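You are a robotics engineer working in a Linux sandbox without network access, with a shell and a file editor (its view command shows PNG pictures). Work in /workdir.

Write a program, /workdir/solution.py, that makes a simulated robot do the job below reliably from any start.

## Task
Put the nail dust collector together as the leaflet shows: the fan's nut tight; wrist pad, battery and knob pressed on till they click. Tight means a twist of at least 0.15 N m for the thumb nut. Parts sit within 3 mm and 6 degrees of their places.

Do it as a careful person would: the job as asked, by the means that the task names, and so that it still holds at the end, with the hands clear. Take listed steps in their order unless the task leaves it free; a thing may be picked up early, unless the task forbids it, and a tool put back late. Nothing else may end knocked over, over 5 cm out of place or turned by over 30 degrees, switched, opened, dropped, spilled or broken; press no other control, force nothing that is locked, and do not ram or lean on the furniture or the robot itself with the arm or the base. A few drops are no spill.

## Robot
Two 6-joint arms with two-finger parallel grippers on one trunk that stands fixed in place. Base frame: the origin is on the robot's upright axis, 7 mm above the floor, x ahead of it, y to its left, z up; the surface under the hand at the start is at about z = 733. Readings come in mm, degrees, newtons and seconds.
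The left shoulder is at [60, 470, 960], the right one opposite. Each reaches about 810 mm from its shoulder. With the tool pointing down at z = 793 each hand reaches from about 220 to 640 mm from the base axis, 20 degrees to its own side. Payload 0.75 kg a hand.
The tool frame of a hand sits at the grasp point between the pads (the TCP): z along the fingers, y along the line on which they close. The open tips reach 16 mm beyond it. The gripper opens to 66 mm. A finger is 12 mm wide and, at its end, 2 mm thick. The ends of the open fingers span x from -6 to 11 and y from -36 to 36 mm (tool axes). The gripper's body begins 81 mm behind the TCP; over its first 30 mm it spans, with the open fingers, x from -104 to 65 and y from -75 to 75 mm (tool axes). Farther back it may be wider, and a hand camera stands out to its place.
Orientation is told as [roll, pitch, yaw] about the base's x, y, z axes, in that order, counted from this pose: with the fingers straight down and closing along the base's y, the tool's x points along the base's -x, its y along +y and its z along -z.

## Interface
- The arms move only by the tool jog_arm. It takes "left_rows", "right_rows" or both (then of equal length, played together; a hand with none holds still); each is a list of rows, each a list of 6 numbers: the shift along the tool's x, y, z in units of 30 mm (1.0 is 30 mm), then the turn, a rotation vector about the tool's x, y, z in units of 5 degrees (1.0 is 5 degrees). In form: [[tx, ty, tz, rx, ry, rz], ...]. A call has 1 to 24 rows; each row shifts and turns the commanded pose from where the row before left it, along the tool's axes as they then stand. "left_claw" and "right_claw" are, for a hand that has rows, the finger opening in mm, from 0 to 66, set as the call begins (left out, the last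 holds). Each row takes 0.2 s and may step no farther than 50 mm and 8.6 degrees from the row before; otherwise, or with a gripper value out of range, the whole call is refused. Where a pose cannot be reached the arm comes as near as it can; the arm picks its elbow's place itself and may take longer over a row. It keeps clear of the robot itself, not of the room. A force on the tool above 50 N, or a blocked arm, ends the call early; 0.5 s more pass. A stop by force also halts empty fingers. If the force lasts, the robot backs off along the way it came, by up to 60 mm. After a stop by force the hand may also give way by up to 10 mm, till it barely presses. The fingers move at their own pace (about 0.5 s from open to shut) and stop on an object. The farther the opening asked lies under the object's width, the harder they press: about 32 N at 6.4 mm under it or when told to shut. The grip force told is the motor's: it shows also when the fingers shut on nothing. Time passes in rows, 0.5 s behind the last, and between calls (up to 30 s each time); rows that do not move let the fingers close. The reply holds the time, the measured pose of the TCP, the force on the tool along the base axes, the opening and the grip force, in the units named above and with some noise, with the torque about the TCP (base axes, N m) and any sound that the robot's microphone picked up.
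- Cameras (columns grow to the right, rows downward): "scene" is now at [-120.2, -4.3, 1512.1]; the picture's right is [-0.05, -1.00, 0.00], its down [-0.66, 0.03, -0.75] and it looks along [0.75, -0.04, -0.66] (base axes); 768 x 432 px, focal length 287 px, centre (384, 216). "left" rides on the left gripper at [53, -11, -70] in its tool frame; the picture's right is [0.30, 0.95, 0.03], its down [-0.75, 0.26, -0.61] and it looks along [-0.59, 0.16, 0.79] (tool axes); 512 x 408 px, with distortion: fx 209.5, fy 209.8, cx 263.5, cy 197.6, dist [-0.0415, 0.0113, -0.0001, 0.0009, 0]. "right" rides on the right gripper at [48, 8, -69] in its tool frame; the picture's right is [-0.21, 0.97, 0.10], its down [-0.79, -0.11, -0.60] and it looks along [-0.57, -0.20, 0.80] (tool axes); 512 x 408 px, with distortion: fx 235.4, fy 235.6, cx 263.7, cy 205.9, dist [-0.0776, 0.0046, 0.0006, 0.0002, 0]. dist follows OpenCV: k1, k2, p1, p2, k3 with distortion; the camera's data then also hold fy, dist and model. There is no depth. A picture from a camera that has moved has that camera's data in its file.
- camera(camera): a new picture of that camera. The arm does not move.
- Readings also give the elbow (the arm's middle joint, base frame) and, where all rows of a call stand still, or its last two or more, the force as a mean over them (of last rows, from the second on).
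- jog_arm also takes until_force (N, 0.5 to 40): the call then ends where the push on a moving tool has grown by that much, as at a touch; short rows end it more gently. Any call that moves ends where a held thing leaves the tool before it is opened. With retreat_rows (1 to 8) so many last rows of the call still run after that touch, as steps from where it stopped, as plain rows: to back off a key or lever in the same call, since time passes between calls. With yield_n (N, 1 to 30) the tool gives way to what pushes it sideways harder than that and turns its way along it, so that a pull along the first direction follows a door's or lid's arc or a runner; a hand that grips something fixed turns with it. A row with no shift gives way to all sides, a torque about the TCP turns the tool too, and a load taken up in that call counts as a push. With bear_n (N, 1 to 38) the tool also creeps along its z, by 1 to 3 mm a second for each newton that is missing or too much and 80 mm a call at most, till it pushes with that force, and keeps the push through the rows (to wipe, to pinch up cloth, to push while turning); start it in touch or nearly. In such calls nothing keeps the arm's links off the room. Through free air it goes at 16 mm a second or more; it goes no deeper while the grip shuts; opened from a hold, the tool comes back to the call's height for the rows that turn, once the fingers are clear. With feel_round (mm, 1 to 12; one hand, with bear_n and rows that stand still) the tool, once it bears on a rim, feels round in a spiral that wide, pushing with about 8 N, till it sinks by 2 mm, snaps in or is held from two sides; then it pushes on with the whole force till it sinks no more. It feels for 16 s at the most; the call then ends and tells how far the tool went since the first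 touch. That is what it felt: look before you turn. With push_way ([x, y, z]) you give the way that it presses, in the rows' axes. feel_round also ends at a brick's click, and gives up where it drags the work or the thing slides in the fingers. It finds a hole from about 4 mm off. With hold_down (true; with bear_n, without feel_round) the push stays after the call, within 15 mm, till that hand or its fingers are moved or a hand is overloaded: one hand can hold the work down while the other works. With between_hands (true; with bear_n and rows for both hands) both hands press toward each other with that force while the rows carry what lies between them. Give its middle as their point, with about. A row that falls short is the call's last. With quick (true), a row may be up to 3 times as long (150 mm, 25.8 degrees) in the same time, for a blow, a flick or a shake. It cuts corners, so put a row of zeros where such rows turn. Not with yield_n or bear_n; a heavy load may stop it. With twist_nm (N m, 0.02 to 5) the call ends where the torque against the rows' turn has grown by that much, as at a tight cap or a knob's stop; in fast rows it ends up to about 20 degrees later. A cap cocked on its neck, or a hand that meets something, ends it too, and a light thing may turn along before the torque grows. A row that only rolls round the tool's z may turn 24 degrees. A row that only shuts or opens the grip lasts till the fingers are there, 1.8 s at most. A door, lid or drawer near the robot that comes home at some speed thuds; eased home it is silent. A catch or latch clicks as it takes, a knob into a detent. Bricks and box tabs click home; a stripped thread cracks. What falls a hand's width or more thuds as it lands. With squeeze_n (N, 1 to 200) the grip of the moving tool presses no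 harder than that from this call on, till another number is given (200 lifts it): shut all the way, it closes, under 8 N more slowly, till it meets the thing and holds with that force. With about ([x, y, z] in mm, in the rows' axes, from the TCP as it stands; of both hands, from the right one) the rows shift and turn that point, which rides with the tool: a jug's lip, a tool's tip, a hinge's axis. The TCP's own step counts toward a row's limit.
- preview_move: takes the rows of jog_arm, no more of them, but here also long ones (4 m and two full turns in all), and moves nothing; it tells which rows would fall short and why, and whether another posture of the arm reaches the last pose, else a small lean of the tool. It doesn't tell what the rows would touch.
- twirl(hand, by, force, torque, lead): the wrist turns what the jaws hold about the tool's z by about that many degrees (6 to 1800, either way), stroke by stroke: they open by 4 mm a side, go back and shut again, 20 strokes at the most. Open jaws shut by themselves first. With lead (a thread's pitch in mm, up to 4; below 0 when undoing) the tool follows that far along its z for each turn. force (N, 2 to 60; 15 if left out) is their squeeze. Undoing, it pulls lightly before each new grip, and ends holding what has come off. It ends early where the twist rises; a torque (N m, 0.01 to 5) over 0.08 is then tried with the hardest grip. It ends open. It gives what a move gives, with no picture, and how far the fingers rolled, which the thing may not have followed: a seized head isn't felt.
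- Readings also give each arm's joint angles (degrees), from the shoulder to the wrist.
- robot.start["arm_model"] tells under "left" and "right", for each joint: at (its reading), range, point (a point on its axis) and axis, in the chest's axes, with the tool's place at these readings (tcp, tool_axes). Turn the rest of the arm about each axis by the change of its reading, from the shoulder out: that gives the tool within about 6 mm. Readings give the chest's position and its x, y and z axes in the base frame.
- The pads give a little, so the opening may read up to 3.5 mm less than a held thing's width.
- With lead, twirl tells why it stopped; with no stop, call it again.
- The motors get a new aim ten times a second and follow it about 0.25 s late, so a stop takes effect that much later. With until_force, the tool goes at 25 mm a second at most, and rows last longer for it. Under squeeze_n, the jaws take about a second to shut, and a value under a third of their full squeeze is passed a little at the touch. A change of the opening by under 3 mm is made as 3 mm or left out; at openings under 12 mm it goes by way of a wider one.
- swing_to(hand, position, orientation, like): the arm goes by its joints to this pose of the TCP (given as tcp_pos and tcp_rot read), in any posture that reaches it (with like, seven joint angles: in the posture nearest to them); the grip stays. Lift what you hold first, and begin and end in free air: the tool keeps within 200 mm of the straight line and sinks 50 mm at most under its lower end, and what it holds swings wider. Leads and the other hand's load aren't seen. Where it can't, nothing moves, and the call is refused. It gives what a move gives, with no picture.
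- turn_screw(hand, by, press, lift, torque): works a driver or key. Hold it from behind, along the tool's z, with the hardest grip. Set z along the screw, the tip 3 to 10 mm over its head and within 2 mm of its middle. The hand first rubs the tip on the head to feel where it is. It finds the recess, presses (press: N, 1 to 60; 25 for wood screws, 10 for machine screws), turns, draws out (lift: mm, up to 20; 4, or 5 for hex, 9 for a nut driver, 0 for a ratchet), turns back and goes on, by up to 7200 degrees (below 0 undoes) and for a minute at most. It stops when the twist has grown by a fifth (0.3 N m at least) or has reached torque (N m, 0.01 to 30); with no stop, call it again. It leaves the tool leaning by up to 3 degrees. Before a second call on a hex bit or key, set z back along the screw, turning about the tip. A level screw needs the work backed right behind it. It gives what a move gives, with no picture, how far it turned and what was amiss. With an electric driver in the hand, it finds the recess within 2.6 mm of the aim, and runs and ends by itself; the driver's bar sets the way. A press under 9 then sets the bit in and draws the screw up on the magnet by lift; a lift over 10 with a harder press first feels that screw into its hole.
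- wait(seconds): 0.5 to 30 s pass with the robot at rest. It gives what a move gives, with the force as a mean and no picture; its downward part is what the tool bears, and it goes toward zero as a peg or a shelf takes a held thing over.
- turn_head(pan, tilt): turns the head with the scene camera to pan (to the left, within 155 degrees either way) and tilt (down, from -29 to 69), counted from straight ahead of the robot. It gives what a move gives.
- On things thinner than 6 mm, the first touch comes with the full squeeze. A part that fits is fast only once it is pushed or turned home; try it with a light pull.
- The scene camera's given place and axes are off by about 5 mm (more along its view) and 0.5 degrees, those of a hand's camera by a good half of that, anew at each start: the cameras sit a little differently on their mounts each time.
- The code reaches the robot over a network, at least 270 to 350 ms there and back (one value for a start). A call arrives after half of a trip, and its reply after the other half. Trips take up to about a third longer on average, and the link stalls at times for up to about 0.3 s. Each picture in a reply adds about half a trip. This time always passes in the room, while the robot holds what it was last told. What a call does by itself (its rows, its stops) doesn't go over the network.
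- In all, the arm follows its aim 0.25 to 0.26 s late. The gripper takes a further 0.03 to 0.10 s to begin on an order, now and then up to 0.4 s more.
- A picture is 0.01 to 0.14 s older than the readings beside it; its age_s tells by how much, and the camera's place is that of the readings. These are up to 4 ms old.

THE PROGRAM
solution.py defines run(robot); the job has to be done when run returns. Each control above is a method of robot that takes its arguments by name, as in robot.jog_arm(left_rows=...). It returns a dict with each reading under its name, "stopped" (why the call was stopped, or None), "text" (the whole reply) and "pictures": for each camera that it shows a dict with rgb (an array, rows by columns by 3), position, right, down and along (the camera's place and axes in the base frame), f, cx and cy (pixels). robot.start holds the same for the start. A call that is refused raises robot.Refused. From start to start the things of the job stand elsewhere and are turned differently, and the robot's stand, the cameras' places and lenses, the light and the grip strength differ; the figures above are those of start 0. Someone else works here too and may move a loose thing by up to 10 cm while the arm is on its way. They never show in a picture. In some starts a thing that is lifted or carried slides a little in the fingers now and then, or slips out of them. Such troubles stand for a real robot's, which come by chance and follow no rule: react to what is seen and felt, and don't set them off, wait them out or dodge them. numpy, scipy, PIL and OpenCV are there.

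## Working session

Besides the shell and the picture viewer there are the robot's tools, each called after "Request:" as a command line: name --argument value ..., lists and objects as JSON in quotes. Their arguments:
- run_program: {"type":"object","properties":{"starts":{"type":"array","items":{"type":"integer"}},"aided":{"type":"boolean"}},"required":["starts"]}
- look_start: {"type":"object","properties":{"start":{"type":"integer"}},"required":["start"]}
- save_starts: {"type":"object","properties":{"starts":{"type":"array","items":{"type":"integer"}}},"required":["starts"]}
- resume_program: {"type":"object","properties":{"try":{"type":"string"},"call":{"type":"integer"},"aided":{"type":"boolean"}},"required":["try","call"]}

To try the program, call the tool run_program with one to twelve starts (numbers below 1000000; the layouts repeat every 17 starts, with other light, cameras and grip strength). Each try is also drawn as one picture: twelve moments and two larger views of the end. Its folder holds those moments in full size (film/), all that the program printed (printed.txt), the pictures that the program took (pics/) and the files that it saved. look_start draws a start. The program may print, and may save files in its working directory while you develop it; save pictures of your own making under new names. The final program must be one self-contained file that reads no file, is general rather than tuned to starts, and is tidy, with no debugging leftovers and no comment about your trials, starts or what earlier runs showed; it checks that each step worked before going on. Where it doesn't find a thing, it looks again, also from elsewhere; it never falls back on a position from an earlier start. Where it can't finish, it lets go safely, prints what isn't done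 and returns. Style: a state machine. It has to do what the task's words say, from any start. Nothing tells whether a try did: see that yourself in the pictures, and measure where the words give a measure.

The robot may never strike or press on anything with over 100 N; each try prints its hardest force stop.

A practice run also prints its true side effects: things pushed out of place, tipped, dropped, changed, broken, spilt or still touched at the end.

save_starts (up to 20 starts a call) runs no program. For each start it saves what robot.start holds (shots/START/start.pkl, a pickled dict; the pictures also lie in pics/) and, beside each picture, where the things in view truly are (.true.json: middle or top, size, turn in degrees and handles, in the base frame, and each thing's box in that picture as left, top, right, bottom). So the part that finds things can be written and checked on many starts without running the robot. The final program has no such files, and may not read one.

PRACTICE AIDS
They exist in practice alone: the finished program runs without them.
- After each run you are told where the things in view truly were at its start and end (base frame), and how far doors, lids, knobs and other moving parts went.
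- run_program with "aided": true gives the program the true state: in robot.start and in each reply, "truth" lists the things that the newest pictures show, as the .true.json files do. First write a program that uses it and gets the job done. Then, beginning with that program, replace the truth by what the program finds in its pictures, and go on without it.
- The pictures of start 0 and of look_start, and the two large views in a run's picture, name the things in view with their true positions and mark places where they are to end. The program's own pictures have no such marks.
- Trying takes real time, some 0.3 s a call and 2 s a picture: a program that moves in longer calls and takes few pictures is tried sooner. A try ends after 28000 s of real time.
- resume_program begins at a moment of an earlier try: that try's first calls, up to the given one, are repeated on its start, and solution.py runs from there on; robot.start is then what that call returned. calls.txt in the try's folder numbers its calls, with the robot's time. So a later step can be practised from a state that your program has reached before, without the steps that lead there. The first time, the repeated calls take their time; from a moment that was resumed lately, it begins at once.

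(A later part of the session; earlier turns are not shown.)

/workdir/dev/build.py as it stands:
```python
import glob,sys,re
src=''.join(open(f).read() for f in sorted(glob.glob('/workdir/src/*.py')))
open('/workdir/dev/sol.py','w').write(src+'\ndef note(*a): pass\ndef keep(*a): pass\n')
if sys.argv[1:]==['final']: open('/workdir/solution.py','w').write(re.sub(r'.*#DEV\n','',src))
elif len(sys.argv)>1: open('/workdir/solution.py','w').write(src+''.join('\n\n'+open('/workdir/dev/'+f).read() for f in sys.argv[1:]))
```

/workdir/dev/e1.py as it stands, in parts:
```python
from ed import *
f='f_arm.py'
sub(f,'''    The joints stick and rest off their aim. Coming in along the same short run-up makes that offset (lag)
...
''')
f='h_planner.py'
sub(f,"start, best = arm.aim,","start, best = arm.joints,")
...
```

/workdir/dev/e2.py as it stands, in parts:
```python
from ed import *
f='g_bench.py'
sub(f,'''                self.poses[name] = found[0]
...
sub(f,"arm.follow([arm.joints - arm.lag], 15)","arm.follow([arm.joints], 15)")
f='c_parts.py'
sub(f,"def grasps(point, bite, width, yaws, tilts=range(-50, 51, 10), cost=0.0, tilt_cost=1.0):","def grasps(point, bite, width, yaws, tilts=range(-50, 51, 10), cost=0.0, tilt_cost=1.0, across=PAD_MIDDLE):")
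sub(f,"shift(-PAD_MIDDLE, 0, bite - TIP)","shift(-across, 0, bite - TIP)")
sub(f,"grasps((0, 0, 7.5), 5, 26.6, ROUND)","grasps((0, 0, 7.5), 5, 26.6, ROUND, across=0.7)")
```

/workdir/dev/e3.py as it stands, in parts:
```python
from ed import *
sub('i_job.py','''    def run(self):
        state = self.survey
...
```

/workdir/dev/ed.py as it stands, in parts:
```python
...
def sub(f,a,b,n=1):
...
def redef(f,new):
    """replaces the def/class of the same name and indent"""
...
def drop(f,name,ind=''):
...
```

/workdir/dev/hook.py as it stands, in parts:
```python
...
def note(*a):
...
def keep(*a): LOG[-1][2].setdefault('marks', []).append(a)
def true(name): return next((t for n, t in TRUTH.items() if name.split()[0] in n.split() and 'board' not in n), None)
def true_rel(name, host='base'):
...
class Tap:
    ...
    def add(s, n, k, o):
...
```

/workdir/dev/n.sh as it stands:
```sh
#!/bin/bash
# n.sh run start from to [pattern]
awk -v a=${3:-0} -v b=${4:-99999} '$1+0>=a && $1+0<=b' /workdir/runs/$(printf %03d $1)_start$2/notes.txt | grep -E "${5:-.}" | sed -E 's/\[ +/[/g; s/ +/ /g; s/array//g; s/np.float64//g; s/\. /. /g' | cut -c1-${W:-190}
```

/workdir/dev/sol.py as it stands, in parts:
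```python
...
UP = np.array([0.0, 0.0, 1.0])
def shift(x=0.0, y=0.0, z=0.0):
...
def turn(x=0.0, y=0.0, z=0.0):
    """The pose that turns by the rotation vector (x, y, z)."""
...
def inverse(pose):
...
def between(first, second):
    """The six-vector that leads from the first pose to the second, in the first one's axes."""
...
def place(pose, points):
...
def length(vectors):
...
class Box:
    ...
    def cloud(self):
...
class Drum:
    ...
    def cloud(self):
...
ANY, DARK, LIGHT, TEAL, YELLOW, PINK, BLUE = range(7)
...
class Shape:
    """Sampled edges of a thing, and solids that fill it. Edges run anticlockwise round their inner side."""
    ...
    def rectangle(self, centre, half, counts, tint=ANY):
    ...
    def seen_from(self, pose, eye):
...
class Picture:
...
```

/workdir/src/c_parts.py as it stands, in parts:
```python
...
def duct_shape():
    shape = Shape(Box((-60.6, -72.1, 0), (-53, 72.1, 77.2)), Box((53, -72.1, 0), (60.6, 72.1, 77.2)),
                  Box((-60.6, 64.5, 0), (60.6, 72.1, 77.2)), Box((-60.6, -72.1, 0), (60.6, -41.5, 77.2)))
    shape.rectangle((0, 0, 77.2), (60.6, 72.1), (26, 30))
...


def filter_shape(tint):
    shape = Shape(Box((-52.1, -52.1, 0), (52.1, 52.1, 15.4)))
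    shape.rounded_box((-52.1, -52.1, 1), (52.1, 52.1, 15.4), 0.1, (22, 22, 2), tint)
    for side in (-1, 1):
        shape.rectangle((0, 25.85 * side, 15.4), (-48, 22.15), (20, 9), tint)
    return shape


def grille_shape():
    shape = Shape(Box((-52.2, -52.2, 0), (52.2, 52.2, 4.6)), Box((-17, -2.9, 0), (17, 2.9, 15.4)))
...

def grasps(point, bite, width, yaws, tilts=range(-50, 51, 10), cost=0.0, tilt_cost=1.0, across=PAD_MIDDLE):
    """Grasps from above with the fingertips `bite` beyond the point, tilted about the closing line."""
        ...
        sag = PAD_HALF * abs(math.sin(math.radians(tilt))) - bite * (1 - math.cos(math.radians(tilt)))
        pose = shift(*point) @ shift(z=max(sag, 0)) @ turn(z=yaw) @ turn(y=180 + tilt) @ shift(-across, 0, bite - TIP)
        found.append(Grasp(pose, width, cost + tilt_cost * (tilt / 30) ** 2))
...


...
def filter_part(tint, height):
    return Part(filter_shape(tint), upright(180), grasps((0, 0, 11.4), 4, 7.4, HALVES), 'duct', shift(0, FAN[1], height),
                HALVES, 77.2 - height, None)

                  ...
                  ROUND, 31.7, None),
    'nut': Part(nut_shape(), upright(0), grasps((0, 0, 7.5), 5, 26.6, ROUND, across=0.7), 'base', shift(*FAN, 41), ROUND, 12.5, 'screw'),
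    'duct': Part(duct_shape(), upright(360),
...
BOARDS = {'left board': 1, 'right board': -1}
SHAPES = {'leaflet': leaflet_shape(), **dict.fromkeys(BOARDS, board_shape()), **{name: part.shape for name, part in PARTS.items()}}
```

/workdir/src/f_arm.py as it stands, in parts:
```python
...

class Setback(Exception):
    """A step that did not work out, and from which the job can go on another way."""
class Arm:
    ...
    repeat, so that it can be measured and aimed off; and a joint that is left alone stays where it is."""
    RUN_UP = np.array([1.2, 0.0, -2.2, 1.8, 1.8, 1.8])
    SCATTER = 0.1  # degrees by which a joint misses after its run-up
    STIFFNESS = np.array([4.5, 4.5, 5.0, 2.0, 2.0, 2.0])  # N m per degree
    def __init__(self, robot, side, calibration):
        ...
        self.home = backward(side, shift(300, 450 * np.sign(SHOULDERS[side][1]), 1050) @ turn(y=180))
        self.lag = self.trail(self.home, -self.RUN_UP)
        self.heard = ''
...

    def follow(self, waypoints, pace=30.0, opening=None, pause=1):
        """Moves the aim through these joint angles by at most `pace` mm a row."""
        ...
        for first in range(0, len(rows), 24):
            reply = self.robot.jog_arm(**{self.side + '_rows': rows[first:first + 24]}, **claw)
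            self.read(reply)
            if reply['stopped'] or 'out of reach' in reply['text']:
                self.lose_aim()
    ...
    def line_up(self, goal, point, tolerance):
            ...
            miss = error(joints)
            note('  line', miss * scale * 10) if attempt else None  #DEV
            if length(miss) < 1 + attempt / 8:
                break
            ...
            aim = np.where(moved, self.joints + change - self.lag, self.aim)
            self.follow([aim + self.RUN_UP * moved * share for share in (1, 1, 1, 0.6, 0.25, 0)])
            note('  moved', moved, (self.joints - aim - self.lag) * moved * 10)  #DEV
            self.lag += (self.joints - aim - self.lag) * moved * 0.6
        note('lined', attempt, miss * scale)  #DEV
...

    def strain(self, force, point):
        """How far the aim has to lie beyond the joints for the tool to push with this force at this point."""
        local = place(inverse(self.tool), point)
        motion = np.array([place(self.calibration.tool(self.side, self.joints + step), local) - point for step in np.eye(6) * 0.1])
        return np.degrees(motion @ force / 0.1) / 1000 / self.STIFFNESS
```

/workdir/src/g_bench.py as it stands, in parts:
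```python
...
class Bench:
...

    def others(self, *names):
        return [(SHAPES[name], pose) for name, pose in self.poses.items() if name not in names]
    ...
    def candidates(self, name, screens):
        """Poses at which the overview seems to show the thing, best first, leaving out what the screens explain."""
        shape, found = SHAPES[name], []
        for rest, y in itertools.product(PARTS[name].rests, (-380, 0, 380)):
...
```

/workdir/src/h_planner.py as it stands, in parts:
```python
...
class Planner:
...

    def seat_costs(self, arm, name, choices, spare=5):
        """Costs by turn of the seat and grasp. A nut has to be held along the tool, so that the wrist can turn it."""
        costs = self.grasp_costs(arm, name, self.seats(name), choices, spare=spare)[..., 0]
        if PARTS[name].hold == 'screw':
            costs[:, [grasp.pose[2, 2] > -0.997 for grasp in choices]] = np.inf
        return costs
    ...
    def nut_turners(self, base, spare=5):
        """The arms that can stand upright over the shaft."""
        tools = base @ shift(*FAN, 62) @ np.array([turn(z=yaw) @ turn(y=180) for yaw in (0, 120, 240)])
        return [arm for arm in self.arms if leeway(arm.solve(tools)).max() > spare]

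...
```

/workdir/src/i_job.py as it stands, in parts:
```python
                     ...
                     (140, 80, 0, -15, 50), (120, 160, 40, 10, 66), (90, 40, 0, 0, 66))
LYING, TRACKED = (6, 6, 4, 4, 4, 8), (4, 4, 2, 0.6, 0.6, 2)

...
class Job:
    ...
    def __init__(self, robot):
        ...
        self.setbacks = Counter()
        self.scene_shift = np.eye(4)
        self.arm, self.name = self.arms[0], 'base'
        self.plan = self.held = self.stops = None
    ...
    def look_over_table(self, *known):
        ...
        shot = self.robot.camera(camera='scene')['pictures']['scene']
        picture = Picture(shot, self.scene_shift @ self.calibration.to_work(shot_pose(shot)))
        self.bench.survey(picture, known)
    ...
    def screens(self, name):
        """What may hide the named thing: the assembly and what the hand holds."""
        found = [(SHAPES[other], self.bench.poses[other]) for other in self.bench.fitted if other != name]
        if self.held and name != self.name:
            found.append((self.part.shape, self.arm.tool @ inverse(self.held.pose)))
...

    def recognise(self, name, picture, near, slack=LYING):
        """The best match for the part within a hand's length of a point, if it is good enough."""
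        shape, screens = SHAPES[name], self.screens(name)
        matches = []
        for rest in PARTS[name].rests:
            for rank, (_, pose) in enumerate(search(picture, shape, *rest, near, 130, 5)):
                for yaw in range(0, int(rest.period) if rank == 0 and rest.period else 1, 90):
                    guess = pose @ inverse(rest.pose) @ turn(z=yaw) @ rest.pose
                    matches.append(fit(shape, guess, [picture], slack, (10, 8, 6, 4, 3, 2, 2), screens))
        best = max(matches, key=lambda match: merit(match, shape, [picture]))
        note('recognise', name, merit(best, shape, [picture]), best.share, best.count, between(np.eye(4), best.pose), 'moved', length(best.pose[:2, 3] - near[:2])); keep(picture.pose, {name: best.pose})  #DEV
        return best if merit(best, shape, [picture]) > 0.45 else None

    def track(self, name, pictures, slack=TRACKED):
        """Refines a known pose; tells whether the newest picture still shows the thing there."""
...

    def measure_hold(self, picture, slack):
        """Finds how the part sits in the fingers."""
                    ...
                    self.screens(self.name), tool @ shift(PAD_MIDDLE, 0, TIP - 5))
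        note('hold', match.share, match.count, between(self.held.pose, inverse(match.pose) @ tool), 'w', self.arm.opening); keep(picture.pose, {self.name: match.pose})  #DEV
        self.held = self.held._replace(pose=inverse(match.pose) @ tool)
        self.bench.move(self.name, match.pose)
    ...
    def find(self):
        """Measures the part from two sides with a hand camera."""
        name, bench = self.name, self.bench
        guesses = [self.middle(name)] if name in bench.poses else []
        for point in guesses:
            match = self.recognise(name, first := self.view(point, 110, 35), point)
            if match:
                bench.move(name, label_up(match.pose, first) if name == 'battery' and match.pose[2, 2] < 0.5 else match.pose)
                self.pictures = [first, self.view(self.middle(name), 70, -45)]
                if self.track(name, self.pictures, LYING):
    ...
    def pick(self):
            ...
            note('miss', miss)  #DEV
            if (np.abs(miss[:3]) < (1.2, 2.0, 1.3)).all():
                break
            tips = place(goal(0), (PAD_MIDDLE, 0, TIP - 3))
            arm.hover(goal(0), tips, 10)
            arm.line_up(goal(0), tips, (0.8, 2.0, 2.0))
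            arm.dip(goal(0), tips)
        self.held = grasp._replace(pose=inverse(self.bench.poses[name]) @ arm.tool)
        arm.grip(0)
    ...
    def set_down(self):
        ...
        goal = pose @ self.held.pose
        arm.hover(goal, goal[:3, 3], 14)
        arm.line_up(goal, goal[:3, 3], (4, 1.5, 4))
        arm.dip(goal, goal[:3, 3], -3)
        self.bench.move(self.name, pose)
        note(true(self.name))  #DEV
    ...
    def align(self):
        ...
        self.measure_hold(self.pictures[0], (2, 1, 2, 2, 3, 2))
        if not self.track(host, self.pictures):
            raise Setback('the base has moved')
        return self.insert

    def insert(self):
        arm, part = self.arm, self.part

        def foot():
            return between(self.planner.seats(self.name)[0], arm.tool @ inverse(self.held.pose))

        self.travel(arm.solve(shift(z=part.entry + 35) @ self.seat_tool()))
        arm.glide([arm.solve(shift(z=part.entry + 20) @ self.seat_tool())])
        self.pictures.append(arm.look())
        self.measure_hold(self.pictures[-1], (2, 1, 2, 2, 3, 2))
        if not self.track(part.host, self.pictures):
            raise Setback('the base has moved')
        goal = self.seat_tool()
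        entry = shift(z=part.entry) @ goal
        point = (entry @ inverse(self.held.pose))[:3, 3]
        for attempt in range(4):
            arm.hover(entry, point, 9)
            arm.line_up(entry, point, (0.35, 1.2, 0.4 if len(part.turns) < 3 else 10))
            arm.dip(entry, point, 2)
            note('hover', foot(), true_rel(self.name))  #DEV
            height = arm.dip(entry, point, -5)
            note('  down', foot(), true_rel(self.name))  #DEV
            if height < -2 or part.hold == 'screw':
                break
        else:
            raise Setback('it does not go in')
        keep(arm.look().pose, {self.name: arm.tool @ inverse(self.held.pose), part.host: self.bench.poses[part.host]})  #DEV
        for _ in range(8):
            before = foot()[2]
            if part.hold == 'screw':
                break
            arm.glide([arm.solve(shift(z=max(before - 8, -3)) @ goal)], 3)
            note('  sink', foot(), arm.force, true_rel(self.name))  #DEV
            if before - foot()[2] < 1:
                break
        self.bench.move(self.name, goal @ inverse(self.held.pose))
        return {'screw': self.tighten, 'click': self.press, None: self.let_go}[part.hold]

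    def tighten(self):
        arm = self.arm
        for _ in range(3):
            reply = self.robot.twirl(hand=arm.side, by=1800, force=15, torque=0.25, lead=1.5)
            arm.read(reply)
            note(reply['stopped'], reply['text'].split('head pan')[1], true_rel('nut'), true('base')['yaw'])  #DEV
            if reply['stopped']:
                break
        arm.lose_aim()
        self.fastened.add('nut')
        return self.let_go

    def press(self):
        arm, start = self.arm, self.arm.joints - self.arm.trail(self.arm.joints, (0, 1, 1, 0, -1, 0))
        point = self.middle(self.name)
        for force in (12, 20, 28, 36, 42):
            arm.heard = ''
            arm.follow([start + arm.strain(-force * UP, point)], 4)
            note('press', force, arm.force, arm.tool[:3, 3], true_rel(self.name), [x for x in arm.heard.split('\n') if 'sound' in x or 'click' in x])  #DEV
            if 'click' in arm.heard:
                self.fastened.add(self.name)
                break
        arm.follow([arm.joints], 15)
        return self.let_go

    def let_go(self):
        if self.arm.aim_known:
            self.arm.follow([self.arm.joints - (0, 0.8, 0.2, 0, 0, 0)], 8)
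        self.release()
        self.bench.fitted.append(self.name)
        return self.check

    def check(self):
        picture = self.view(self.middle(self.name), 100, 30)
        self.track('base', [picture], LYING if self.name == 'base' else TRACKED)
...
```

```bash
cd /workdir/dev && cat > e4.py <<'E'
from ed import *
f='c_parts.py'
redef(f,'''
def filter_shape(tint):
    bars = [Box((-52, y - half, 0), (52, y + half, 15.5)) for y, half in ((-50, 2), (0, 3.7), (50, 2))]
    shape = Shape(Box((-52, -52, 0), (52, 52, 5.8)), *bars, *[Box((x - 2, -52, 0), (x + 2, 52, 15.5)) for x in (-50, 50)])
    shape.rounded_box((-52, -52, 0.5), (52, 52, 15.5), 0.1, (22, 22, 2), tint)
    for shape.fine, side in itertools.product((False, True), (-1, 1)):
        shape.rectangle((0, 25.85 * side, 15.5 if shape.fine else 5.8), (-48, 22.15), (18, 8), ANY if shape.fine else tint)
    return shape
''')
sub(f,'''    for shape.fine, side in itertools.product((False, True), (-1, 1)):
        shape.rectangle((0, 25.85 * side, 15.5 if shape.fine else 5.8), (-48, 22.15), (18, 8), ANY if shape.fine else tint)
''','''    for y in (-25.85, 25.85):
        shape.rectangle((0, y, 5.8), (-48, 22.15), (16, 7), tint)
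    shape.fine = True
    for y in (-25.85, 25.85):
        shape.rectangle((0, y, 15.5), (48, 22.15), (20, 9))
''')
sub(f,"grasps((0, 0, 11.4), 4, 7.4, HALVES)","grasps((0, 0, 11.8), 3.7, 7.4, HALVES)")
sub(f,"Box((-60.6, -72.1, 0), (60.6, -41.5, 77.2)))","Box((-60.6, -72.1, 0), (60.6, -41.5, 77.2)),\n                  envelopes=(Box((-54, -42, 40), (54, 65, 43.5)),))")
sub(f,", across=0.7","");sub(f,", across=PAD_MIDDLE","");sub(f,"shift(-across,","shift(-PAD_MIDDLE,")
f='h_planner.py'
redef(f,'''
    def seat_costs(self, arm, name, choices, spare=5):
        """Costs by turn of the seat and grasp."""
        return self.grasp_costs(arm, name, self.seats(name), choices, spare=spare)[..., 0]
''')
f='f_arm.py'
sub(f,"SCATTER = 0.1  # degrees by which a joint misses after its run-up","SCATTER = np.array([0.1, 0.0, 0.25, 0.1, 0.13, 0.13])  # by how much a joint misses after its run-up")
sub(f,"RUN_UP = np.array([1.2, 0.0, -2.2, 1.8, 1.8, 1.8])","RUN_UP = np.array([0.8, 0.0, -1.5, 1.3, 1.3, 1.3])")
sub(f,"(1, 1, 1, 0.6, 0.25, 0)","(1, 1, -0.15, 0)")
sub(f,"            note('  line', miss * scale * 10) if attempt else None  #DEV\n","")
sub(f,"            note('  moved', moved, (self.joints - aim - self.lag) * moved * 10)  #DEV\n","")
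sub(f,'''            reply = self.robot.jog_arm(**{self.side + '_rows': rows[first:first + 24]}, **claw)
            self.read(reply)
''','''            reply = self.jog(rows[first:first + 24], **claw)
''')
sub(f,'''    def follow(self''','''    def jog(self, rows, **options):
        reply = self.robot.jog_arm(**{self.side + '_rows': rows}, **options)
        self.read(reply)
        return reply

    def follow(self''')
sub(f,'''    def strain(self''','''    def approach(self, goal, tolerance):
        """Brings the fingertips down to their place at the goal. The shoulder moves in jerks, so it may take some tries."""
        tips, excess = place(goal, (0, 0, TIP - 3)), 0.0
        for attempt in range(6):
            self.hover(goal, tips, 12)
            self.line_up(goal, tips, (0.8 * tolerance, 2.0, 2.0))
            excess += 0.5 * self.dip(goal, tips, -excess)
            miss = place(self.tool, (0, 0, TIP - 3)) - tips
            if length(miss * (1, 1, 0.8)) < tolerance * (1.3 + attempt / 5):
                break

    def bear(self, force, **options):
        """Pushes straight down with that force, and then takes the strain off the joints."""
        reply = self.jog([[0.0] * 6] * 4, bear_n=force, push_way=(-self.tool[2, :3]).tolist(), **options)
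        note('bear', force, options, self.force, reply['text'].split('head pan')[1][20:].replace('\\n', ' | ')[:150])  #DEV
        self.relax()

    def relax(self):
        self.swing(self.joints - (self.trail(self.joints, 1) + self.trail(self.joints, -1)) / 2)

    def roll(self, angle, step=24.0, **options):
        """Turns the last joint alone to that angle; tells whether it got there without a stop."""
        count = math.ceil(abs(angle - self.aim[5]) / step + 0.01)
        reply = self.jog([[0.0] * 5 + [float(angle - self.aim[5]) / count / 5]] * count, **options)
        note('roll', angle, options, self.joints[5], np.array(reply[self.side + '_moment']) * 100, self.opening, reply['text'].split('head pan')[1][20:].replace('\\n', ' | ')[:150]) if options else None  #DEV
        self.aim = np.r_[self.aim[:5], angle]
        if reply['stopped']:
            self.relax()
        return not reply['stopped']

    def strain(self''')
f='i_job.py'
sub(f,"(4, 4, 2, 0.6, 0.6, 2)","(4, 4, 0.2, 0.05, 0.05, 2)")
sub(f,'''            tips = place(goal(0), (PAD_MIDDLE, 0, TIP - 3))
            arm.hover(goal(0), tips, 10)
            arm.line_up(goal(0), tips, (0.8, 2.0, 2.0))
            arm.dip(goal(0), tips)
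''','''            arm.approach(goal(0), 1.0)
''')
sub(f,"(1.2, 2.0, 1.3)","(1.8, 2.5, 1.8)")
sub(f,"first := self.view(point, 110, 35)","first := self.view(point, 95 + size, 35)")
sub(f,"self.view(self.middle(name), 70, -45)","self.view(self.middle(name), 55 + size, -45)")
sub(f,"        name, bench = self.name, self.bench\n","        name, bench, size = self.name, self.bench, length(np.ptp(self.part.shape.cloud(), 0)[:2]) / 2\n")
redef(f,'''
    def insert(self):
        arm, part = self.arm, self.part

        def foot():
            return between(self.planner.seats(self.name)[0], arm.tool @ inverse(self.held.pose))

        def sink():
            for _ in range(8):
                before = foot()[2]
                if before < 1.5 or before > part.entry - 2:
                    break
                arm.glide([arm.solve(shift(z=max(before - 8, -3)) @ goal)], 3)
                note('  sink', foot(), arm.force, true_rel(self.name))  #DEV
                if before - foot()[2] < 2:
                    break
            return foot()[2] < (part.entry - 3 if part.hold else 2)

        self.travel(arm.solve(shift(z=part.entry + 35) @ self.seat_tool()))
        for attempt in range(3):
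            arm.glide([arm.solve(shift(z=part.entry + 24) @ self.seat_tool())], 5)
            self.pictures = self.pictures[:attempt == 0] + [arm.look()]
            self.measure_hold(self.pictures[-1], (2, 1, 2, 2, 3, 2))
            if not self.track(part.host, self.pictures):
                raise Setback('the base has moved')
            goal = self.seat_tool()
            entry = shift(z=part.entry) @ goal
            point = (entry @ inverse(self.held.pose))[:3, 3]
            arm.hover(entry, point, 12)
            arm.line_up(entry, point, (0.5, 1.0, 0.4 if len(part.turns) < 3 else 10))
            arm.dip(entry, point, -5)
            note('  down', foot(), true_rel(self.name))  #DEV
            if sink():
                break
            arm.bear(6, feel_round=4)
            note('  felt', foot(), true_rel(self.name))  #DEV
            if sink():
                break
            arm.slide((part.entry + 20 - foot()[2]) * UP, 4)
        keep(arm.look().pose, {self.name: arm.tool @ inverse(self.held.pose), part.host: self.bench.poses[part.host]})  #DEV
        self.bench.move(self.name, goal @ inverse(self.held.pose))
        return self.press if part.hold == 'click' else self.let_go
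''')
redef(f,'''
    def tighten(self):
        self.use(self.planner.nut_turners(self.bench.poses['base'])[0])
        arm = self.arm
        tools = self.bench.poses['base'] @ shift(*FAN, 44.5 + TIP) @ np.array([turn(z=yaw) @ turn(y=180) for yaw in range(0, 360, 5)])
        goal = tools[np.abs(arm.solve(tools)[:, 5] + 160).argmin()]
        self.travel(arm.solve(shift(z=45) @ goal), 48)
        for stroke in range(12):
            arm.approach(goal, 0.8)
            arm.grip(0)
            free = arm.roll(165, 15, twist_nm=0.1)
            note(between(goal, arm.tool)[:3], true_rel('nut'), true('base')['yaw'], true('base')['centre'])  #DEV
            if not free:
                for torque in (0.1, 0.2, 0.25, 0.3):
                    arm.roll(min(arm.aim[5] + 36, 172), 1.6, twist_nm=torque)
                    note(between(goal, arm.tool)[:3], true_rel('nut'), true('base')['yaw'], true('base')['centre'])  #DEV
            arm.grip(48)
            if not free:
                break
            arm.roll(-160)
        self.fastened.add('nut')
        arm.slide(50 * UP)
        return self.check
''')
redef(f,'''
    def press(self):
        arm = self.arm
        for force in (15, 25, 36):
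            arm.heard = ''
            arm.bear(force)
            note('press', between(self.planner.seats(self.name)[0], arm.tool @ inverse(self.held.pose)), true_rel(self.name))  #DEV
            if 'click' in arm.heard:
                self.fastened.add(self.name)
                break
        return self.let_go
''')
redef(f,'''
    def let_go(self):
        self.arm.relax()
        self.release()
        self.bench.fitted.append(self.name)
        return self.check
''')
sub(f,'''keep(picture.pose, {self.name: match.pose})  #DEV
        return self.choose''','''keep(picture.pose, {self.name: match.pose})  #DEV
        return self.tighten if self.name == 'nut' and 'nut' not in self.fastened else self.choose''')
sub(f,"self.view(self.middle(self.name), 100, 30)","self.view(self.middle(self.name), 120, 60)")
E
python e4.py && python build.py hook.py && python -c "import sol"
```

```text
(no output)
```

Request:
run_program --starts '[3,7]' --aided true

```text
start 3: the program ran to its end; ended at 741 s after 309 calls; force stops 0; side effects: dc duct is still touched; picture: runs/014_start3/film.png
truly, at the start (base frame, mm): dust collector base middle [443.0, -115.0, 770.0], turned 3.0 degrees; black fan rotor middle [472.0, 108.0, 759.0], turned 43.0 degrees; white fan duct middle [520.0, 298.0, 787.0], turned -117.0 degrees; teal carbon filter middle [411.0, -445.0, 757.0], turned 9.0 degrees; yellow pleated filter middle [517.0, -273.0, 757.0], turned 98.0 degrees; metal grille middle [407.0, -315.0, 757.0], turned -174.0 degrees; thumb nut middle [318.0, 83.0, 756.0], turned -83.0 degrees; pink wrist pad middle [569.0, -411.0, 767.0], turned 100.0 degrees; blue battery pack middle [351.0, 178.0, 761.0], turned -177.0 degrees; black speed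 knob middle [512.0, -436.0, 758.0], turned 179.0 degrees; duct board middle [392.0, 202.0, 751.0], turned -86.0 degrees; filter board middle [462.0, -363.0, 753.0], turned -81.0 degrees; leaflet middle [715.0, -21.0, 877.0], turned -84.0 degrees
truly, at the end (base frame, mm): dust collector base middle [439.0, -124.0, 770.0], turned -20.0 degrees; black fan rotor middle [407.0, -102.0, 775.0], turned -43.0 degrees; white fan duct middle [482.0, -54.0, 873.0], turned 9.0 degrees; teal carbon filter middle [408.0, -452.0, 757.0], turned 7.0 degrees; yellow pleated filter middle [518.0, -282.0, 757.0], turned 97.0 degrees; metal grille middle [407.0, -322.0, 757.0], turned -175.0 degrees; thumb nut middle [407.0, -101.0, 791.0], turned -48.0 degrees; pink wrist pad middle [568.0, -421.0, 767.0], turned 99.0 degrees; blue battery pack middle [351.0, 178.0, 761.0], turned -177.0 degrees; black speed knob middle [510.0, -445.0, 758.0], turned 178.0 degrees; leaflet middle [715.0, -21.0, 877.0], turned -84.0 degrees; duct board middle [392.0, 202.0, 751.0], turned -86.0 degrees; filter board middle [462.0, -371.0, 753.0], turned -82.0 degrees
duct: the base has moved

start 7: the program ran to its end; ended at 1067 s after 457 calls; force stops 0; side effects: dc duct is still touched; picture: runs/014_start7/film.png
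truly, at the start (base frame, mm): dust collector base middle [368.0, -100.0, 772.0], turned 108.0 degrees; black fan rotor middle [578.0, 143.0, 761.0], turned 144.0 degrees; white fan duct middle [488.0, 333.0, 789.0], turned 140.0 degrees; teal carbon filter middle [381.0, -331.0, 759.0], turned -166.0 degrees; yellow pleated filter middle [425.0, -468.0, 759.0], turned -77.0 degrees; metal grille middle [546.0, -219.0, 758.0], turned -69.0 degrees; thumb nut middle [378.0, 127.0, 758.0], turned 135.0 degrees; pink wrist pad middle [550.0, -299.0, 767.0], turned 161.0 degrees; blue battery pack middle [341.0, 181.0, 763.0], turned -32.0 degrees; black speed knob middle [667.0, -406.0, 754.0], turned -105.0 degrees; duct board middle [465.0, 215.0, 753.0], turned -89.0 degrees; filter board middle [485.0, -379.0, 755.0], turned -76.0 degrees
truly, at the end (base frame, mm): dust collector base middle [410.0, -120.0, 772.0], turned 45.0 degrees; black fan rotor middle [375.0, -139.0, 777.0], turned -168.0 degrees; white fan duct middle [280.0, -136.0, 872.0], turned 109.0 degrees; teal carbon filter middle [381.0, -331.0, 759.0], turned -166.0 degrees; yellow pleated filter middle [425.0, -468.0, 759.0], turned -77.0 degrees; metal grille middle [546.0, -219.0, 758.0], turned -69.0 degrees; thumb nut middle [376.0, -139.0, 792.0], turned -176.0 degrees; pink wrist pad middle [550.0, -299.0, 767.0], turned 161.0 degrees; blue battery pack middle [340.0, 182.0, 763.0], turned -32.0 degrees; black speed knob middle [667.0, -406.0, 754.0], turned -105.0 degrees; filter board middle [485.0, -379.0, 755.0], turned -76.0 degrees; duct board middle [465.0, 215.0, 753.0], turned -89.0 degrees; leaflet middle [775.0, -81.0, 879.0], turned -91.0 degrees
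duct: the base has moved
```

```bash
cd /workdir/dev && W=230 ./n.sh 14 3 50 999 "down|felt|bear|roll|TRUE|check" | sed -E "s/; the commanded.*//; s/'TRUE', //"; echo;  W=230 ./n.sh 14 7 150 999 "roll|TRUE"  | sed -E "s/; the commanded.*//; s/'TRUE', //" | tail -22
```

```text
91 down [0.1 0.6 27.4 0.1 -0. -15. ] (([-38.6, 11.3, 58.7]), -15.0, 0)
92 sink [0.3 -0.2 20.9 -0.1 -0.2 -15. ] [-0.9 1.6 1.1] (([-38.6, 11.3, 52.5]), -16.0, 0)
93 sink [-0.9 0.6 13.7 0.2 0.3 -15. ] [-1.3 2. 1.5] (([-38.5, 12.3, 45.3]), -22.0, 1)
94 sink [-0.5 0.5 4.6 0.2 0.2 -15.1] [0.2 0. 1.8] (([-37.5, 12.3, 36. ]), -22.0, 1)
95 sink [-0.4 0. 0.9 0.1 0. -15.2] [-2.2 2.4 7.7] (([-37.6, 11.2, 33. ]), -22.0, 1)
99 == check rotor left
101 check 0.82 153 [0.1 0.1 -0.4 -0.2 -0.5 -8. ] (([-37.5, 12.3, 31.9]), -23.0, 0)
131 down [0.4 0.2 11.7 0.2 -0.5 -44.7] (([-37.5, 12.3, 58.7]), -127.0, 5)
132 bear 6 {'feel_round': 4} [-1.8 1.7 7.1] 
133 felt [0.8 -15.1 6.4 0.2 -0.2 -48.4] (([-38.9, 11.4, 55.6]), -124.0, 0)
134 sink [4.9 -4.6 6.5 0.9 -0.1 -46.9] [-6. -12.7 12.7] (([-38.9, 11.4, 55.6]), -122.0, 0)
138 == check nut right
140 check 0.78 74 [-0.5 1.7 3.5 -0.2 0.3 0. ] (([-38.9, 11.4, 55.6]), -122.0, 0)
159 roll 165 {'twist_nm': 0.1} 164.44 [6. -7. 0.] 24.80 
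159 [0.2 -0. 1. ] (([-38.9, 11.4, 54.6]), -87.0, 0) 9.00 [448.0, -115.0, 770.0]
166 roll 165 {'twist_nm': 0.1} 164.31 [2. 7. 2.] 23.40 
166 [-0.1 0.4 2.4] (([-38.7, 12. , 52.5]), -59.0, 0) 10.00 [447.0, -116.0, 770.0]
179 roll 165 {'twist_nm': 0.1} 164.59 [-6. 7. 1.] 23.40 
179 [0.2 -0.9 1.4] (([-38.9, 11.4, 51.5]), -20.0, 0) 9.00 [447.0, -115.0, 770.0]
197 roll 165 {'twist_nm': 0.1} 164.51 [1. -13. -1.] 23.40 
197 [0.7 -0.2 1.8] (([-38.7, 12. , 50.5]), 23.0, 0) 10.00 [447.0, -116.0, 770.0]
205 roll 165 {'twist_nm': 0.1} 164.64 [16. -2. 1.] 23.40 
205 [-0.6 -0.4 2. ] (([-37.8, 10.9, 49.4]), 68.0, 0) 10.00 [445.0, -116.0, 770.0]
219 roll 165 {'twist_nm': 0.1} 164.57 [-7. 16. 7.] 23.40 
219 [-0.7 0.2 2.5] (([-37.8, 10.9, 48.4]), 113.0, 0) 10.00 [445.0, -117.0, 770.0]
236 roll 165 {'twist_nm': 0.1} -17.26 [12. -17. -11.] 23.10 | stopped in row 11 (right hand): the torque grew by the amount asked
237 [-3.7 -0.1 0.3] (([-37.8, 11.2, 49.4]), -18.0, 0) 9.00 [446.0, -113.0, 771.0]
238 roll 18.74 {'twist_nm': 0.1} -13.54 [1. -3. -7.] 23.10 | stopped in row 4 (right hand): the torque grew by the amount asked
239 [-3.3 -1.5 0.5] (([-38. , 10.5, 48.4]), -20.0, 0) 8.00 [446.0, -112.0, 771.0]
240 roll 22.46 {'twist_nm': 0.2} 18.95 [-2. 7. 3.] 23.10 | stopped in row 22 (right hand): the torque grew by the amount asked
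241 [-3.9 -3.2 0.2] (([-38.9, 11.3, 48.4]), -28.0, 0) -11.00 [443.0, -124.0, 771.0]
242 roll 54.95 {'twist_nm': 0.25} 33.86 [8. 1. 0.] 23.10 | stopped in row 11 (right hand): the torque grew by the amount asked
243 [-3.9 -6.6 0.1] (([-39.4, 11.8, 49.4]), -28.0, 0) -15.00 [443.0, -124.0, 771.0]
244 roll 69.86 {'twist_nm': 0.3} 38.91 [4. 6. -1.] 22.80 | stopped in row 5 (right hand): the torque grew by the amount asked
245 [-4.7 -9.7 0.2] (([-39.4, 12. , 48.4]), -28.0, 0) -20.00 [439.0, -125.0, 771.0]
247 == check nut right
249 check 0.25 75 [0.7 1.8 0. -0.4 0.3 -0. ] (([-39.1, 11. , 48.4]), -28.0, 0)
275 == set_down duct left
275 set down 11.16 [380. 452. 0. 0. 0. -30.]

219 [-0. -0.1 2.6] (([-38.5, 12.2, 52.8]), 63.0, 0) 109.00 [366.0, -105.0, 772.0]
261 roll 165 {'twist_nm': 0.1} 164.27 [21. 6. 3.] 23.30 
261 [0.6 0.1 1.2] (([-38.7, 11.5, 51.7]), 107.0, 0) 108.00 [366.0, -106.0, 772.0]
275 roll 165 {'twist_nm': 0.1} 164.01 [22. 5. 2.] 23.30 
275 [-1.1 -0.2 1.7] (([-38.9, 10.8, 50.7]), 153.0, 0) 107.00 [365.0, -106.0, 772.0]
311 roll 165 {'twist_nm': 0.1} 164.20 [10. 15. 4.] 23.30 
311 [-0.3 -1.3 2. ] (([-38.8, 11.1, 49.7]), -163.0, 0) 106.00 [365.0, -106.0, 772.0]
354 roll 165 {'twist_nm': 0.1} 164.29 [14. -15. 5.] 22.60 
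354 [1.3 -1.6 0.6] (([-38.8, 11.1, 48.6]), -123.0, 0) 106.00 [366.0, -106.0, 772.0]
398 roll 165 {'twist_nm': 0.1} 163.64 [0. -4. 3.] 25.90 
398 [1.4 2.2 5.5] (([-38.4, 12.4, 48.6]), -123.0, 0) 105.00 [368.0, -114.0, 772.0]
425 roll 165 {'twist_nm': 0.1} -74.29 [-11. 6. -17.] 22.90 stopped in row 8 (right hand): the torque grew by the amount asked
426 [0.7 3.4 0.5] (([-38.9, 10.8, 47.6]), 159.0, 0) 104.00 [369.0, -101.0, 772.0]
427 roll -38.29 {'twist_nm': 0.1} -62.91 [-3. -3. -13.] 22.60 stopped in row 9 (right hand): the torque grew by the amount asked
428 [0.1 4. 0.4] (([-38.7, 11.8, 47.6]), 153.0, 0) 104.00 [370.0, -100.0, 772.0]
429 roll -26.91 {'twist_nm': 0.2} -51.32 [-6. -2. -23.] 22.60 stopped in row 10 (right hand): the torque grew by the amount asked
430 [-0.1 3.4 0.4] (([-37.8, 10.9, 47.6]), 146.0, 0) 103.00 [371.0, -99.0, 772.0]
431 roll -15.32 {'twist_nm': 0.25} -16.46 [17. 12. 24.] 22.60 
431 [-0.6 1.1 -0. ] (([-39.3, 12.4, 48.6]), 142.0, 0) 79.00 [391.0, -101.0, 772.0]
432 roll 20.68 {'twist_nm': 0.3} 19.92 [43. 25. 29.] 22.60 
432 [-1.1 0.4 0.2] (([-38.6, 11.7, 47.6]), 138.0, 0) 46.00 [410.0, -120.0, 772.0]
436 check 0.49 76 [-0.2 6.7 0.1 -2.8 -0.6 0. ] (([-38.8, 11. , 47.6]), 139.0, 0)
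```

```bash
cd /workdir/dev && W=100 ./n.sh 14 7 276 354 "dip|lined" | paste - - | cut -c1-150;  W=100 ./n.sh 14 3 38 90 "dip|lined|miss" | cut -c1-150; ./n.sh 14 3 245 999 "==|track|recog|plan|relay|hold"
```

```text
282 lined 3 [0.3 0.4 -0. -0.1 0.4 0.3]	283 dip -0.00 [0.9 1. 1.5] [-0.2 -0.8 1.6]
286 lined 1 [-0.3 0.1 0. -0.3 0.6 -0.1]	287 dip -0.73 [1. -0.3 0.8] [-0.7 -0.8 0.4]
290 lined 1 [0.1 -0.1 0. 0.1 0.5 0.4]	291 dip -1.11 [-2.1 -2. -2.1] [-1.4 -1.9 0.2]
296 lined 3 [-0.1 0.1 -0. -0.3 0.7 0.1]	297 dip -0.04 [0.2 1.4 1.1] [-0.1 -0.6 0.8]
301 lined 2 [-0.3 -0. -0. 0. 0.6 -0.1]	302 dip -0.57 [0.4 0.9 2.3] [0.4 0.9 1.4]
308 lined 4 [-0.8 0. -0. 0. 0.9 0.1]	309 dip -1.72 [-1.1 0.6 -0.9] [0.1 -0.6 0.9]
319 lined 4 [-0.2 0.3 0. 0.1 0.6 0.2]	320 dip -0.00 [2.2 3.4 11. ] [0.4 -0.3 1.9]
324 lined 2 [-0.2 -0.2 0. -0.4 0.8 -0. ]	325 dip -5.49 [-4. -3.9 -7.1] [-2.5 -2.7 0.9]
329 lined 2 [-0.2 -0.5 -0. -0.3 0.8 0.3]	330 dip -1.94 [0.9 0.9 0.6] [-0.1 -0.4 0.6]
340 lined 8 [1. 0.7 -0. -0. 0.2 -0.1]	341 dip -2.25 [1.5 1.5 -0.5] [-0.9 -0.7 1. ]
345 lined 2 [-0.3 0.2 0. -0.3 1. -0.3]	346 dip -2.00 [-0.7 -0.5 -2.4] [-0.5 -1.2 0.7]
351 lined 3 [-0.7 0.4 -0. -0.1 0.9 -0.2]	352 dip -0.79 [-0.9 2. 0.8] [-1.3 0. 1.6]
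42 miss [7.7 4. -24.9 -0.3 0.1 -0.2]
44 lined 1 [0.2 -0.1 0. -0.3 0. 0.4]
45 dip -0.00 [1. -0.7 1.6] [-0.5 1.1 1.6]
47 lined 0 [0.4 -0.3 0. -0. 0. -0.1]
48 dip -0.80 [1.1 -1.4 0.6] [0.8 -0.2 1.7]
51 lined 1 [-0.3 0.4 0. 0.1 0.1 0.3]
52 dip -1.09 [0.6 -1.7 0.9] [0.3 0.6 0.8]
55 lined 1 [0.4 0.7 -0. 0.1 -0.2 0.1]
56 dip -1.54 [0.1 -1.4 2.4] [-0.1 1.1 1.2]
58 lined 0 [-0.4 -0.3 0. -0. 0.2 -0.4]
59 dip -2.74 [-1.6 0.5 -3. ] [-0.8 -0.2 2.4]
62 lined 1 [0.1 0.2 0. 0.4 0.3 -1. ]
63 dip -1.25 [-1. 1.2 -2.5] [-1.5 2.8 2.4]
64 miss [-1.9 -1.9 2.6 -0.3 -0.2 0.7]
67 lined 1 [-0.5 -0.4 -0. -0.2 -0.1 0.4]
68 dip -0.00 [-1.3 -1.7 0.9] [-1.8 0.8 1.7]
73 lined 3 [0.2 -0.9 -0. -0.2 0.2 -0.2]
74 dip -0.46 [-0.2 -1.4 2.5] [0.7 -1.2 2.2]
76 lined 0 [-0.2 -0.7 0. 0.4 0.4 -0.2]
77 dip -1.69 [-1.2 -0.3 -1.2] [0.5 -0.7 0.9]
78 miss [-1.5 -0.1 0.4 0.1 -0.3 0.4]
90 lined 2 [0.5 0. -0. -0.4 -0.3 -0.1]
247 == check nut right
249 track base 0.15 280 new 0.16 280 [-0.7 0.5 -0. -0. -0. 1.8] [-0. 0.1 -0.1 0. -0. 0. ]
249 == choose nut right
251 == find duct right
254 recognise duct 0.91 0.91 333 [527. 307.3 2.8 0.8 0. -116.9] moved 3.63
256 track duct 0.93 705 new 0.96 373 [0.1 -0.2 0.8 -0.3 -0.2 -0.1] [0. 0.1 0.2 -0. -0. -0. ]
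256 == prepare duct left
256 relay inf 11.67 19
256 plan 11.67 left tilt 10.00 lean 0 at [3.7 -56.5 69.3]
256 == pick duct left
259 track duct 0.84 963 new 0.76 258 [0.4 -0. 0.6 -0. 0.1 0.2] [0.2 -0. 0.2 0. -0. -0.1]
272 track duct 0.80 852 new 0.75 219 [0.3 0.1 0.2 -0. -0.1 -0.1] [0.2 0.2 0. 0.1 0. -0.1]
275 hold 0.63 187 [-0. 0.3 0. 0.1 0.1 -0.1] w 29.70
275 == set_down duct left
277 hold 0.68 186 [-0.1 -0. -0.2 0.1 0.3 0. ] w 29.70
281 == choose duct left
283 == find duct left
285 recognise duct 0.90 0.90 347 [381.4 450.7 -2.8 -0. -0.6 -30.1] moved 0.53
287 track duct 0.89 711 new 0.83 364 [0.1 0. -0. 0.1 0.1 -0. ] [-0.1 -0.3 0.4 0. 0.2 -0. ]
287 == prepare duct left
287 plan 2.74 left tilt 30.00 lean 0 at [-56.5 -0.3 67.9]
287 == pick duct left
290 track duct 0.88 914 new 0.87 204 [-0.3 0. 0.1 0. 0.2 0. ] [-0.4 0.3 0.3 0.2 0.2 -0. ]
303 track duct 0.85 725 new 0.91 158 [0.1 -0.1 0.3 -0.2 -0.1 0. ] [-0.3 0.5 0.5 0.3 0.3 -0.1]
306 hold 0.90 143 [-0.2 0.6 1.1 0.5 0.3 0.1] w 7.30
306 == align duct left
309 hold 0.88 143 [-0. -0. 0.1 0.1 -0. 0.1] w 7.30
309 track base 0.06 49 new 0.06 49 [-2. 0. -0. 0. 0. -0.1] [-0.1 0. 0. -0. 0. -0. ]
309 == recover duct left
```

```bash
cd /workdir/dev && cat > e5.py <<'E'
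from ed import *
f='f_arm.py'
sub(f,"SCATTER = np.array([0.1, 0.0, 0.25,","SCATTER = np.array([0.1, 0.15, 0.2,")
sub(f,"RUN_UP = np.array([0.8, 0.0, -1.5,","RUN_UP = np.array([0.8, -4.2, -1.5,")
sub(f,"self.lag = self.trail(self.home, -self.RUN_UP)","self.lags = np.array([self.trail(self.home, -self.RUN_UP)] * 2)")
for n in ('arc','hover','approach','line_up'): drop(f,n,'    ')
redef(f,'''
    def dip(self, depth):
        """Lowers the tool by the shoulder alone."""
        self.follow([self.aim + depth * SHOULDER_ONLY / -self.motion(self.tool[:3, 3])[1, 2]], 2.5)

    def motion(self, point):
        """For each joint, how a degree of it shifts a point that rides with the tool, and turns the tool."""
        local = inverse(self.tool) @ shift(*point)
        return np.array([between(shift(*point), self.calibration.tool(self.side, self.joints + step) @ local)
                         for step in np.eye(6) * 0.1]) * 10

    def settle(self, goal, point, tolerance):
        """Corrects the joints that promise most, again and again, till the tool is at the goal.

        tolerance: how far the point may be off sideways and in height, and the tool in tilt and in yaw."""
        scale, local = np.array(tolerance)[[0, 0, 1, 2, 2, 3]], inverse(goal) @ shift(*point)
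        for attempt in range(12):
            miss = between(shift(*point), self.tool @ local) / scale
            if length(miss) < 1 + attempt / 10:
                break
            slopes, options = (self.motion((self.tool @ local)[:3, 3]) / scale).T, []
            for moved in np.array([*itertools.product((0, 1), (0,), *[(0, 1)] * 4), (1,) * 6][1:]):
                change = -np.linalg.pinv(slopes * moved) @ miss
                options.append((length(miss + slopes @ change) ** 2 + np.square(slopes * moved * self.SCATTER).sum() / 2, moved, change))
            _, moved, change = min(options, key=lambda option: option[0])
            lag = self.lags[moved[1]]
            aim = np.where(moved, self.joints + change - lag, self.aim)
            self.follow([aim + self.RUN_UP * moved * share for share in ((1, 1, 0.6, 0.25, 0) if moved[1] else (1, 1, -0.15, 0))])
            lag += np.clip(self.joints - aim - lag, -0.5, 0.5) * moved * 0.4
            note('  moved', ''.join(map(str, moved)), between(shift(*point), self.tool @ local))  #DEV
        note('settled', attempt, miss * scale)  #DEV

    def descend(self, goal, point, tolerance, height, overshoot):
        """Settles that high over the goal, on the arc along which the shoulder then takes the point there."""
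        self.glide([self.solve(shift(z=height + 14) @ goal)], 5)
        way = self.motion(place(self.tool @ inverse(goal), point))[1, :3]
        back = shift(*way * height / way[2])
        self.settle(back @ goal, place(back, point), tolerance)
        self.dip(height + overshoot)
''')
sub(f,'''class Setback(''','''SHOULDER_ONLY = np.eye(6)[1]


class Setback(''')
redef(f,'''
    def strain(self, force, point):
        """The aim at which the tool, where it now is, pushes down on the point with that force."""
        motion = self.motion(point)[:, 2]
        return self.joints - self.trail(self.joints, -motion) * (np.abs(motion) > 0.7) - np.degrees(motion * force) / 1000 / self.STIFFNESS
''')
f='c_parts.py'
sub(f,'''def filter_shape(''','''def body_shape():
    """The base with the duct on it."""
    base, duct, offset = base_shape(), duct_shape(), PARTS['duct'].seat[:3, 3]
    shape = Shape(*base.solids, *[Box(box.low + offset, box.high + offset) for box in duct.solids])
    shape.samples = np.vstack([base.samples, duct.samples[duct.samples[:, -1] == 0] + np.r_[offset, np.zeros(12)]])
    return shape


def filter_shape(''')
sub(f,"SHAPES = {'leaflet': leaflet_shape(), ","SHAPES = {'leaflet': leaflet_shape(), 'body': body_shape(), ")
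f='g_bench.py'
sub(f,'''    def others(self''','''    def look_of(self, name):
        return SHAPES['body' if name == 'base' and 'duct' in self.fitted else name]

    def others(self''')
sub(f,"shape, found = SHAPES[name], []","shape, found = self.look_of(name), []")
f='i_job.py'
drop(f,'merit')
sub(f,"        self.scene_shift = np.eye(4)\n","");sub(f,"self.scene_shift @ ","")
sub(f,"for other in self.bench.fitted if other != name]","for other in self.bench.fitted\n                 if other != name and (name, other) != ('base', 'duct')]")
redef(f,'''
    def recognise(self, name, picture, near, slack=LYING):
        """The best match for the part within a hand's length of a point, if it is good enough."""
        shape, screens = self.bench.look_of(name), self.screens(name)[-1:] if self.held else ()
        guesses = [self.bench.poses[name]] if name in self.bench.poses else []
        for rest in PARTS[name].rests:
            found = [pose for _, pose in search(picture, shape, *rest, near, 130, 5)]
            guesses += found + [found[0] @ inverse(rest.pose) @ turn(z=yaw) @ rest.pose for yaw in range(90, int(rest.period), 90)]
        best = max((fit(shape, guess, [picture], slack, (10, 8, 6, 4, 3, 2, 2), screens) for guess in guesses),
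                   key=lambda match: match.count * (match.share - 0.35))
        whole = len(shape.seen_from(best.pose, picture.eye)[0])
        note('recognise', name, best.share, best.count, whole, between(np.eye(4), best.pose), 'moved', length(best.pose[:2, 3] - near[:2])); keep(picture.pose, {name: best.pose})  #DEV
        return best if best.share > 0.48 and best.count > min(0.5 * whole, 110) else None
''')
sub(f,"shape, screens = SHAPES[name], self.screens(name)","shape, screens = self.bench.look_of(name), self.screens(name)")
sub(f,'''    def measure_hold(self''','''    def track_collector(self, name):
        """Refines the collector's pose by the named part of it, and seeks it if it has moved."""
        if not self.track(name, self.pictures):
            self.pictures = self.pictures[-1:]
            match = self.recognise('base', self.pictures[0], self.bench.poses['base'][:3, 3], TRACKED)
            if not match:
                raise Setback('the collector is not where it was')
            self.bench.move('base', shift(z=-match.pose[2, 3]) @ match.pose)
            self.track(name, self.pictures)

    def measure_hold(self''')
sub(f,'''        if not self.track(host, self.pictures):
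            raise Setback('the base has moved')
''','''        self.track_collector(host)
''')
sub(f,'''            if not self.track(part.host, self.pictures):
                raise Setback('the base has moved')
''','''            self.track_collector(part.host)
''')
sub(f,"arm.approach(goal(0), 1.0)","arm.settle(goal(0), place(goal(0), (0, 0, TIP - 3)), (1.2, 1.5, 2, 2.5))")
sub(f,'''        arm.hover(goal, goal[:3, 3], 14)
        arm.line_up(goal, goal[:3, 3], (4, 1.5, 4))
        arm.dip(goal, goal[:3, 3], -3)
''','''        arm.descend(goal, goal[:3, 3], (4, 2, 1.5, 4), 6, 2)
''')
sub(f,'''            arm.hover(entry, point, 12)
            arm.line_up(entry, point, (0.5, 1.0, 0.4 if len(part.turns) < 3 else 10))
            arm.dip(entry, point, -5)
''','''            arm.descend(entry, point, (0.5, 2, 1, 0.4 if len(part.turns) < 3 else 10), 5, 5)
''')
sub(f,'''            arm.bear(6, feel_round=4)
''','''            arm.bear(5, feel_round=4)
            goal = shift(*(place(arm.tool @ inverse(entry), point) - point)[:2]) @ goal
''')
redef(f,'''
    def tighten(self):
        self.use(self.planner.nut_turners(self.bench.poses['base'])[0])
        arm = self.arm
        tools = self.bench.poses['base'] @ shift(*FAN, 45.5 + TIP) @ np.array([turn(z=yaw) @ turn(y=180) for yaw in range(0, 360, 5)])
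        goal = tools[np.abs(arm.solve(tools)[:, 5] + 160).argmin()]
        tips = place(goal, (0, 0, TIP))
        self.travel(arm.solve(shift(z=45) @ goal), 48)
        free = True
        for stroke in range(12):
            arm.settle(goal, tips, (1.0, 1.6, 2, 10))
            arm.grip(0)
            if free:
                free = arm.roll(165, 15, twist_nm=0.1)
                note(between(goal, arm.tool)[:3], true_rel('nut'), true('base')['yaw'], true('base')['centre'])  #DEV
            else:
                arm.follow([arm.strain(7, tips)], 3)
                note('strained', arm.force, between(goal, arm.tool)[:3])  #DEV
                for torque in (0.28,):
                    arm.roll(arm.aim[5] + 46, 2, twist_nm=torque)
                    note(between(goal, arm.tool)[:3], true_rel('nut'), true('base')['yaw'], true('base')['centre'])  #DEV
                arm.relax()
                arm.grip(48)
                break
            arm.grip(48)
            arm.roll(-160)
        self.fastened.add('nut')
        arm.slide(50 * UP)
        return self.check
''')
sub(f,'''        picture = self.view(self.middle(self.name), 120, 60)
        self.track('base', [picture], LYING if self.name == 'base' else TRACKED)
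''','''        picture = self.view(self.middle(self.name), 120, 60)
        self.pictures = [picture]
        self.track_collector('base')
''')
f='h_planner.py'
sub(f,'''        """The arms that can stand upright over the shaft."""''','''        """The arms that can stand upright over the shaft, the one with most leeway first."""''')
sub(f,'''        return [arm for arm in self.arms if leeway(arm.solve(tools)).max() > spare]''','''        room = {arm: leeway(arm.solve(tools)).max() for arm in self.arms}
        return sorted((arm for arm in room if room[arm] > spare), key=room.get, reverse=True)''')
E
python e5.py && python build.py hook.py && python -c "import sol"
```

```text
(no output)
```

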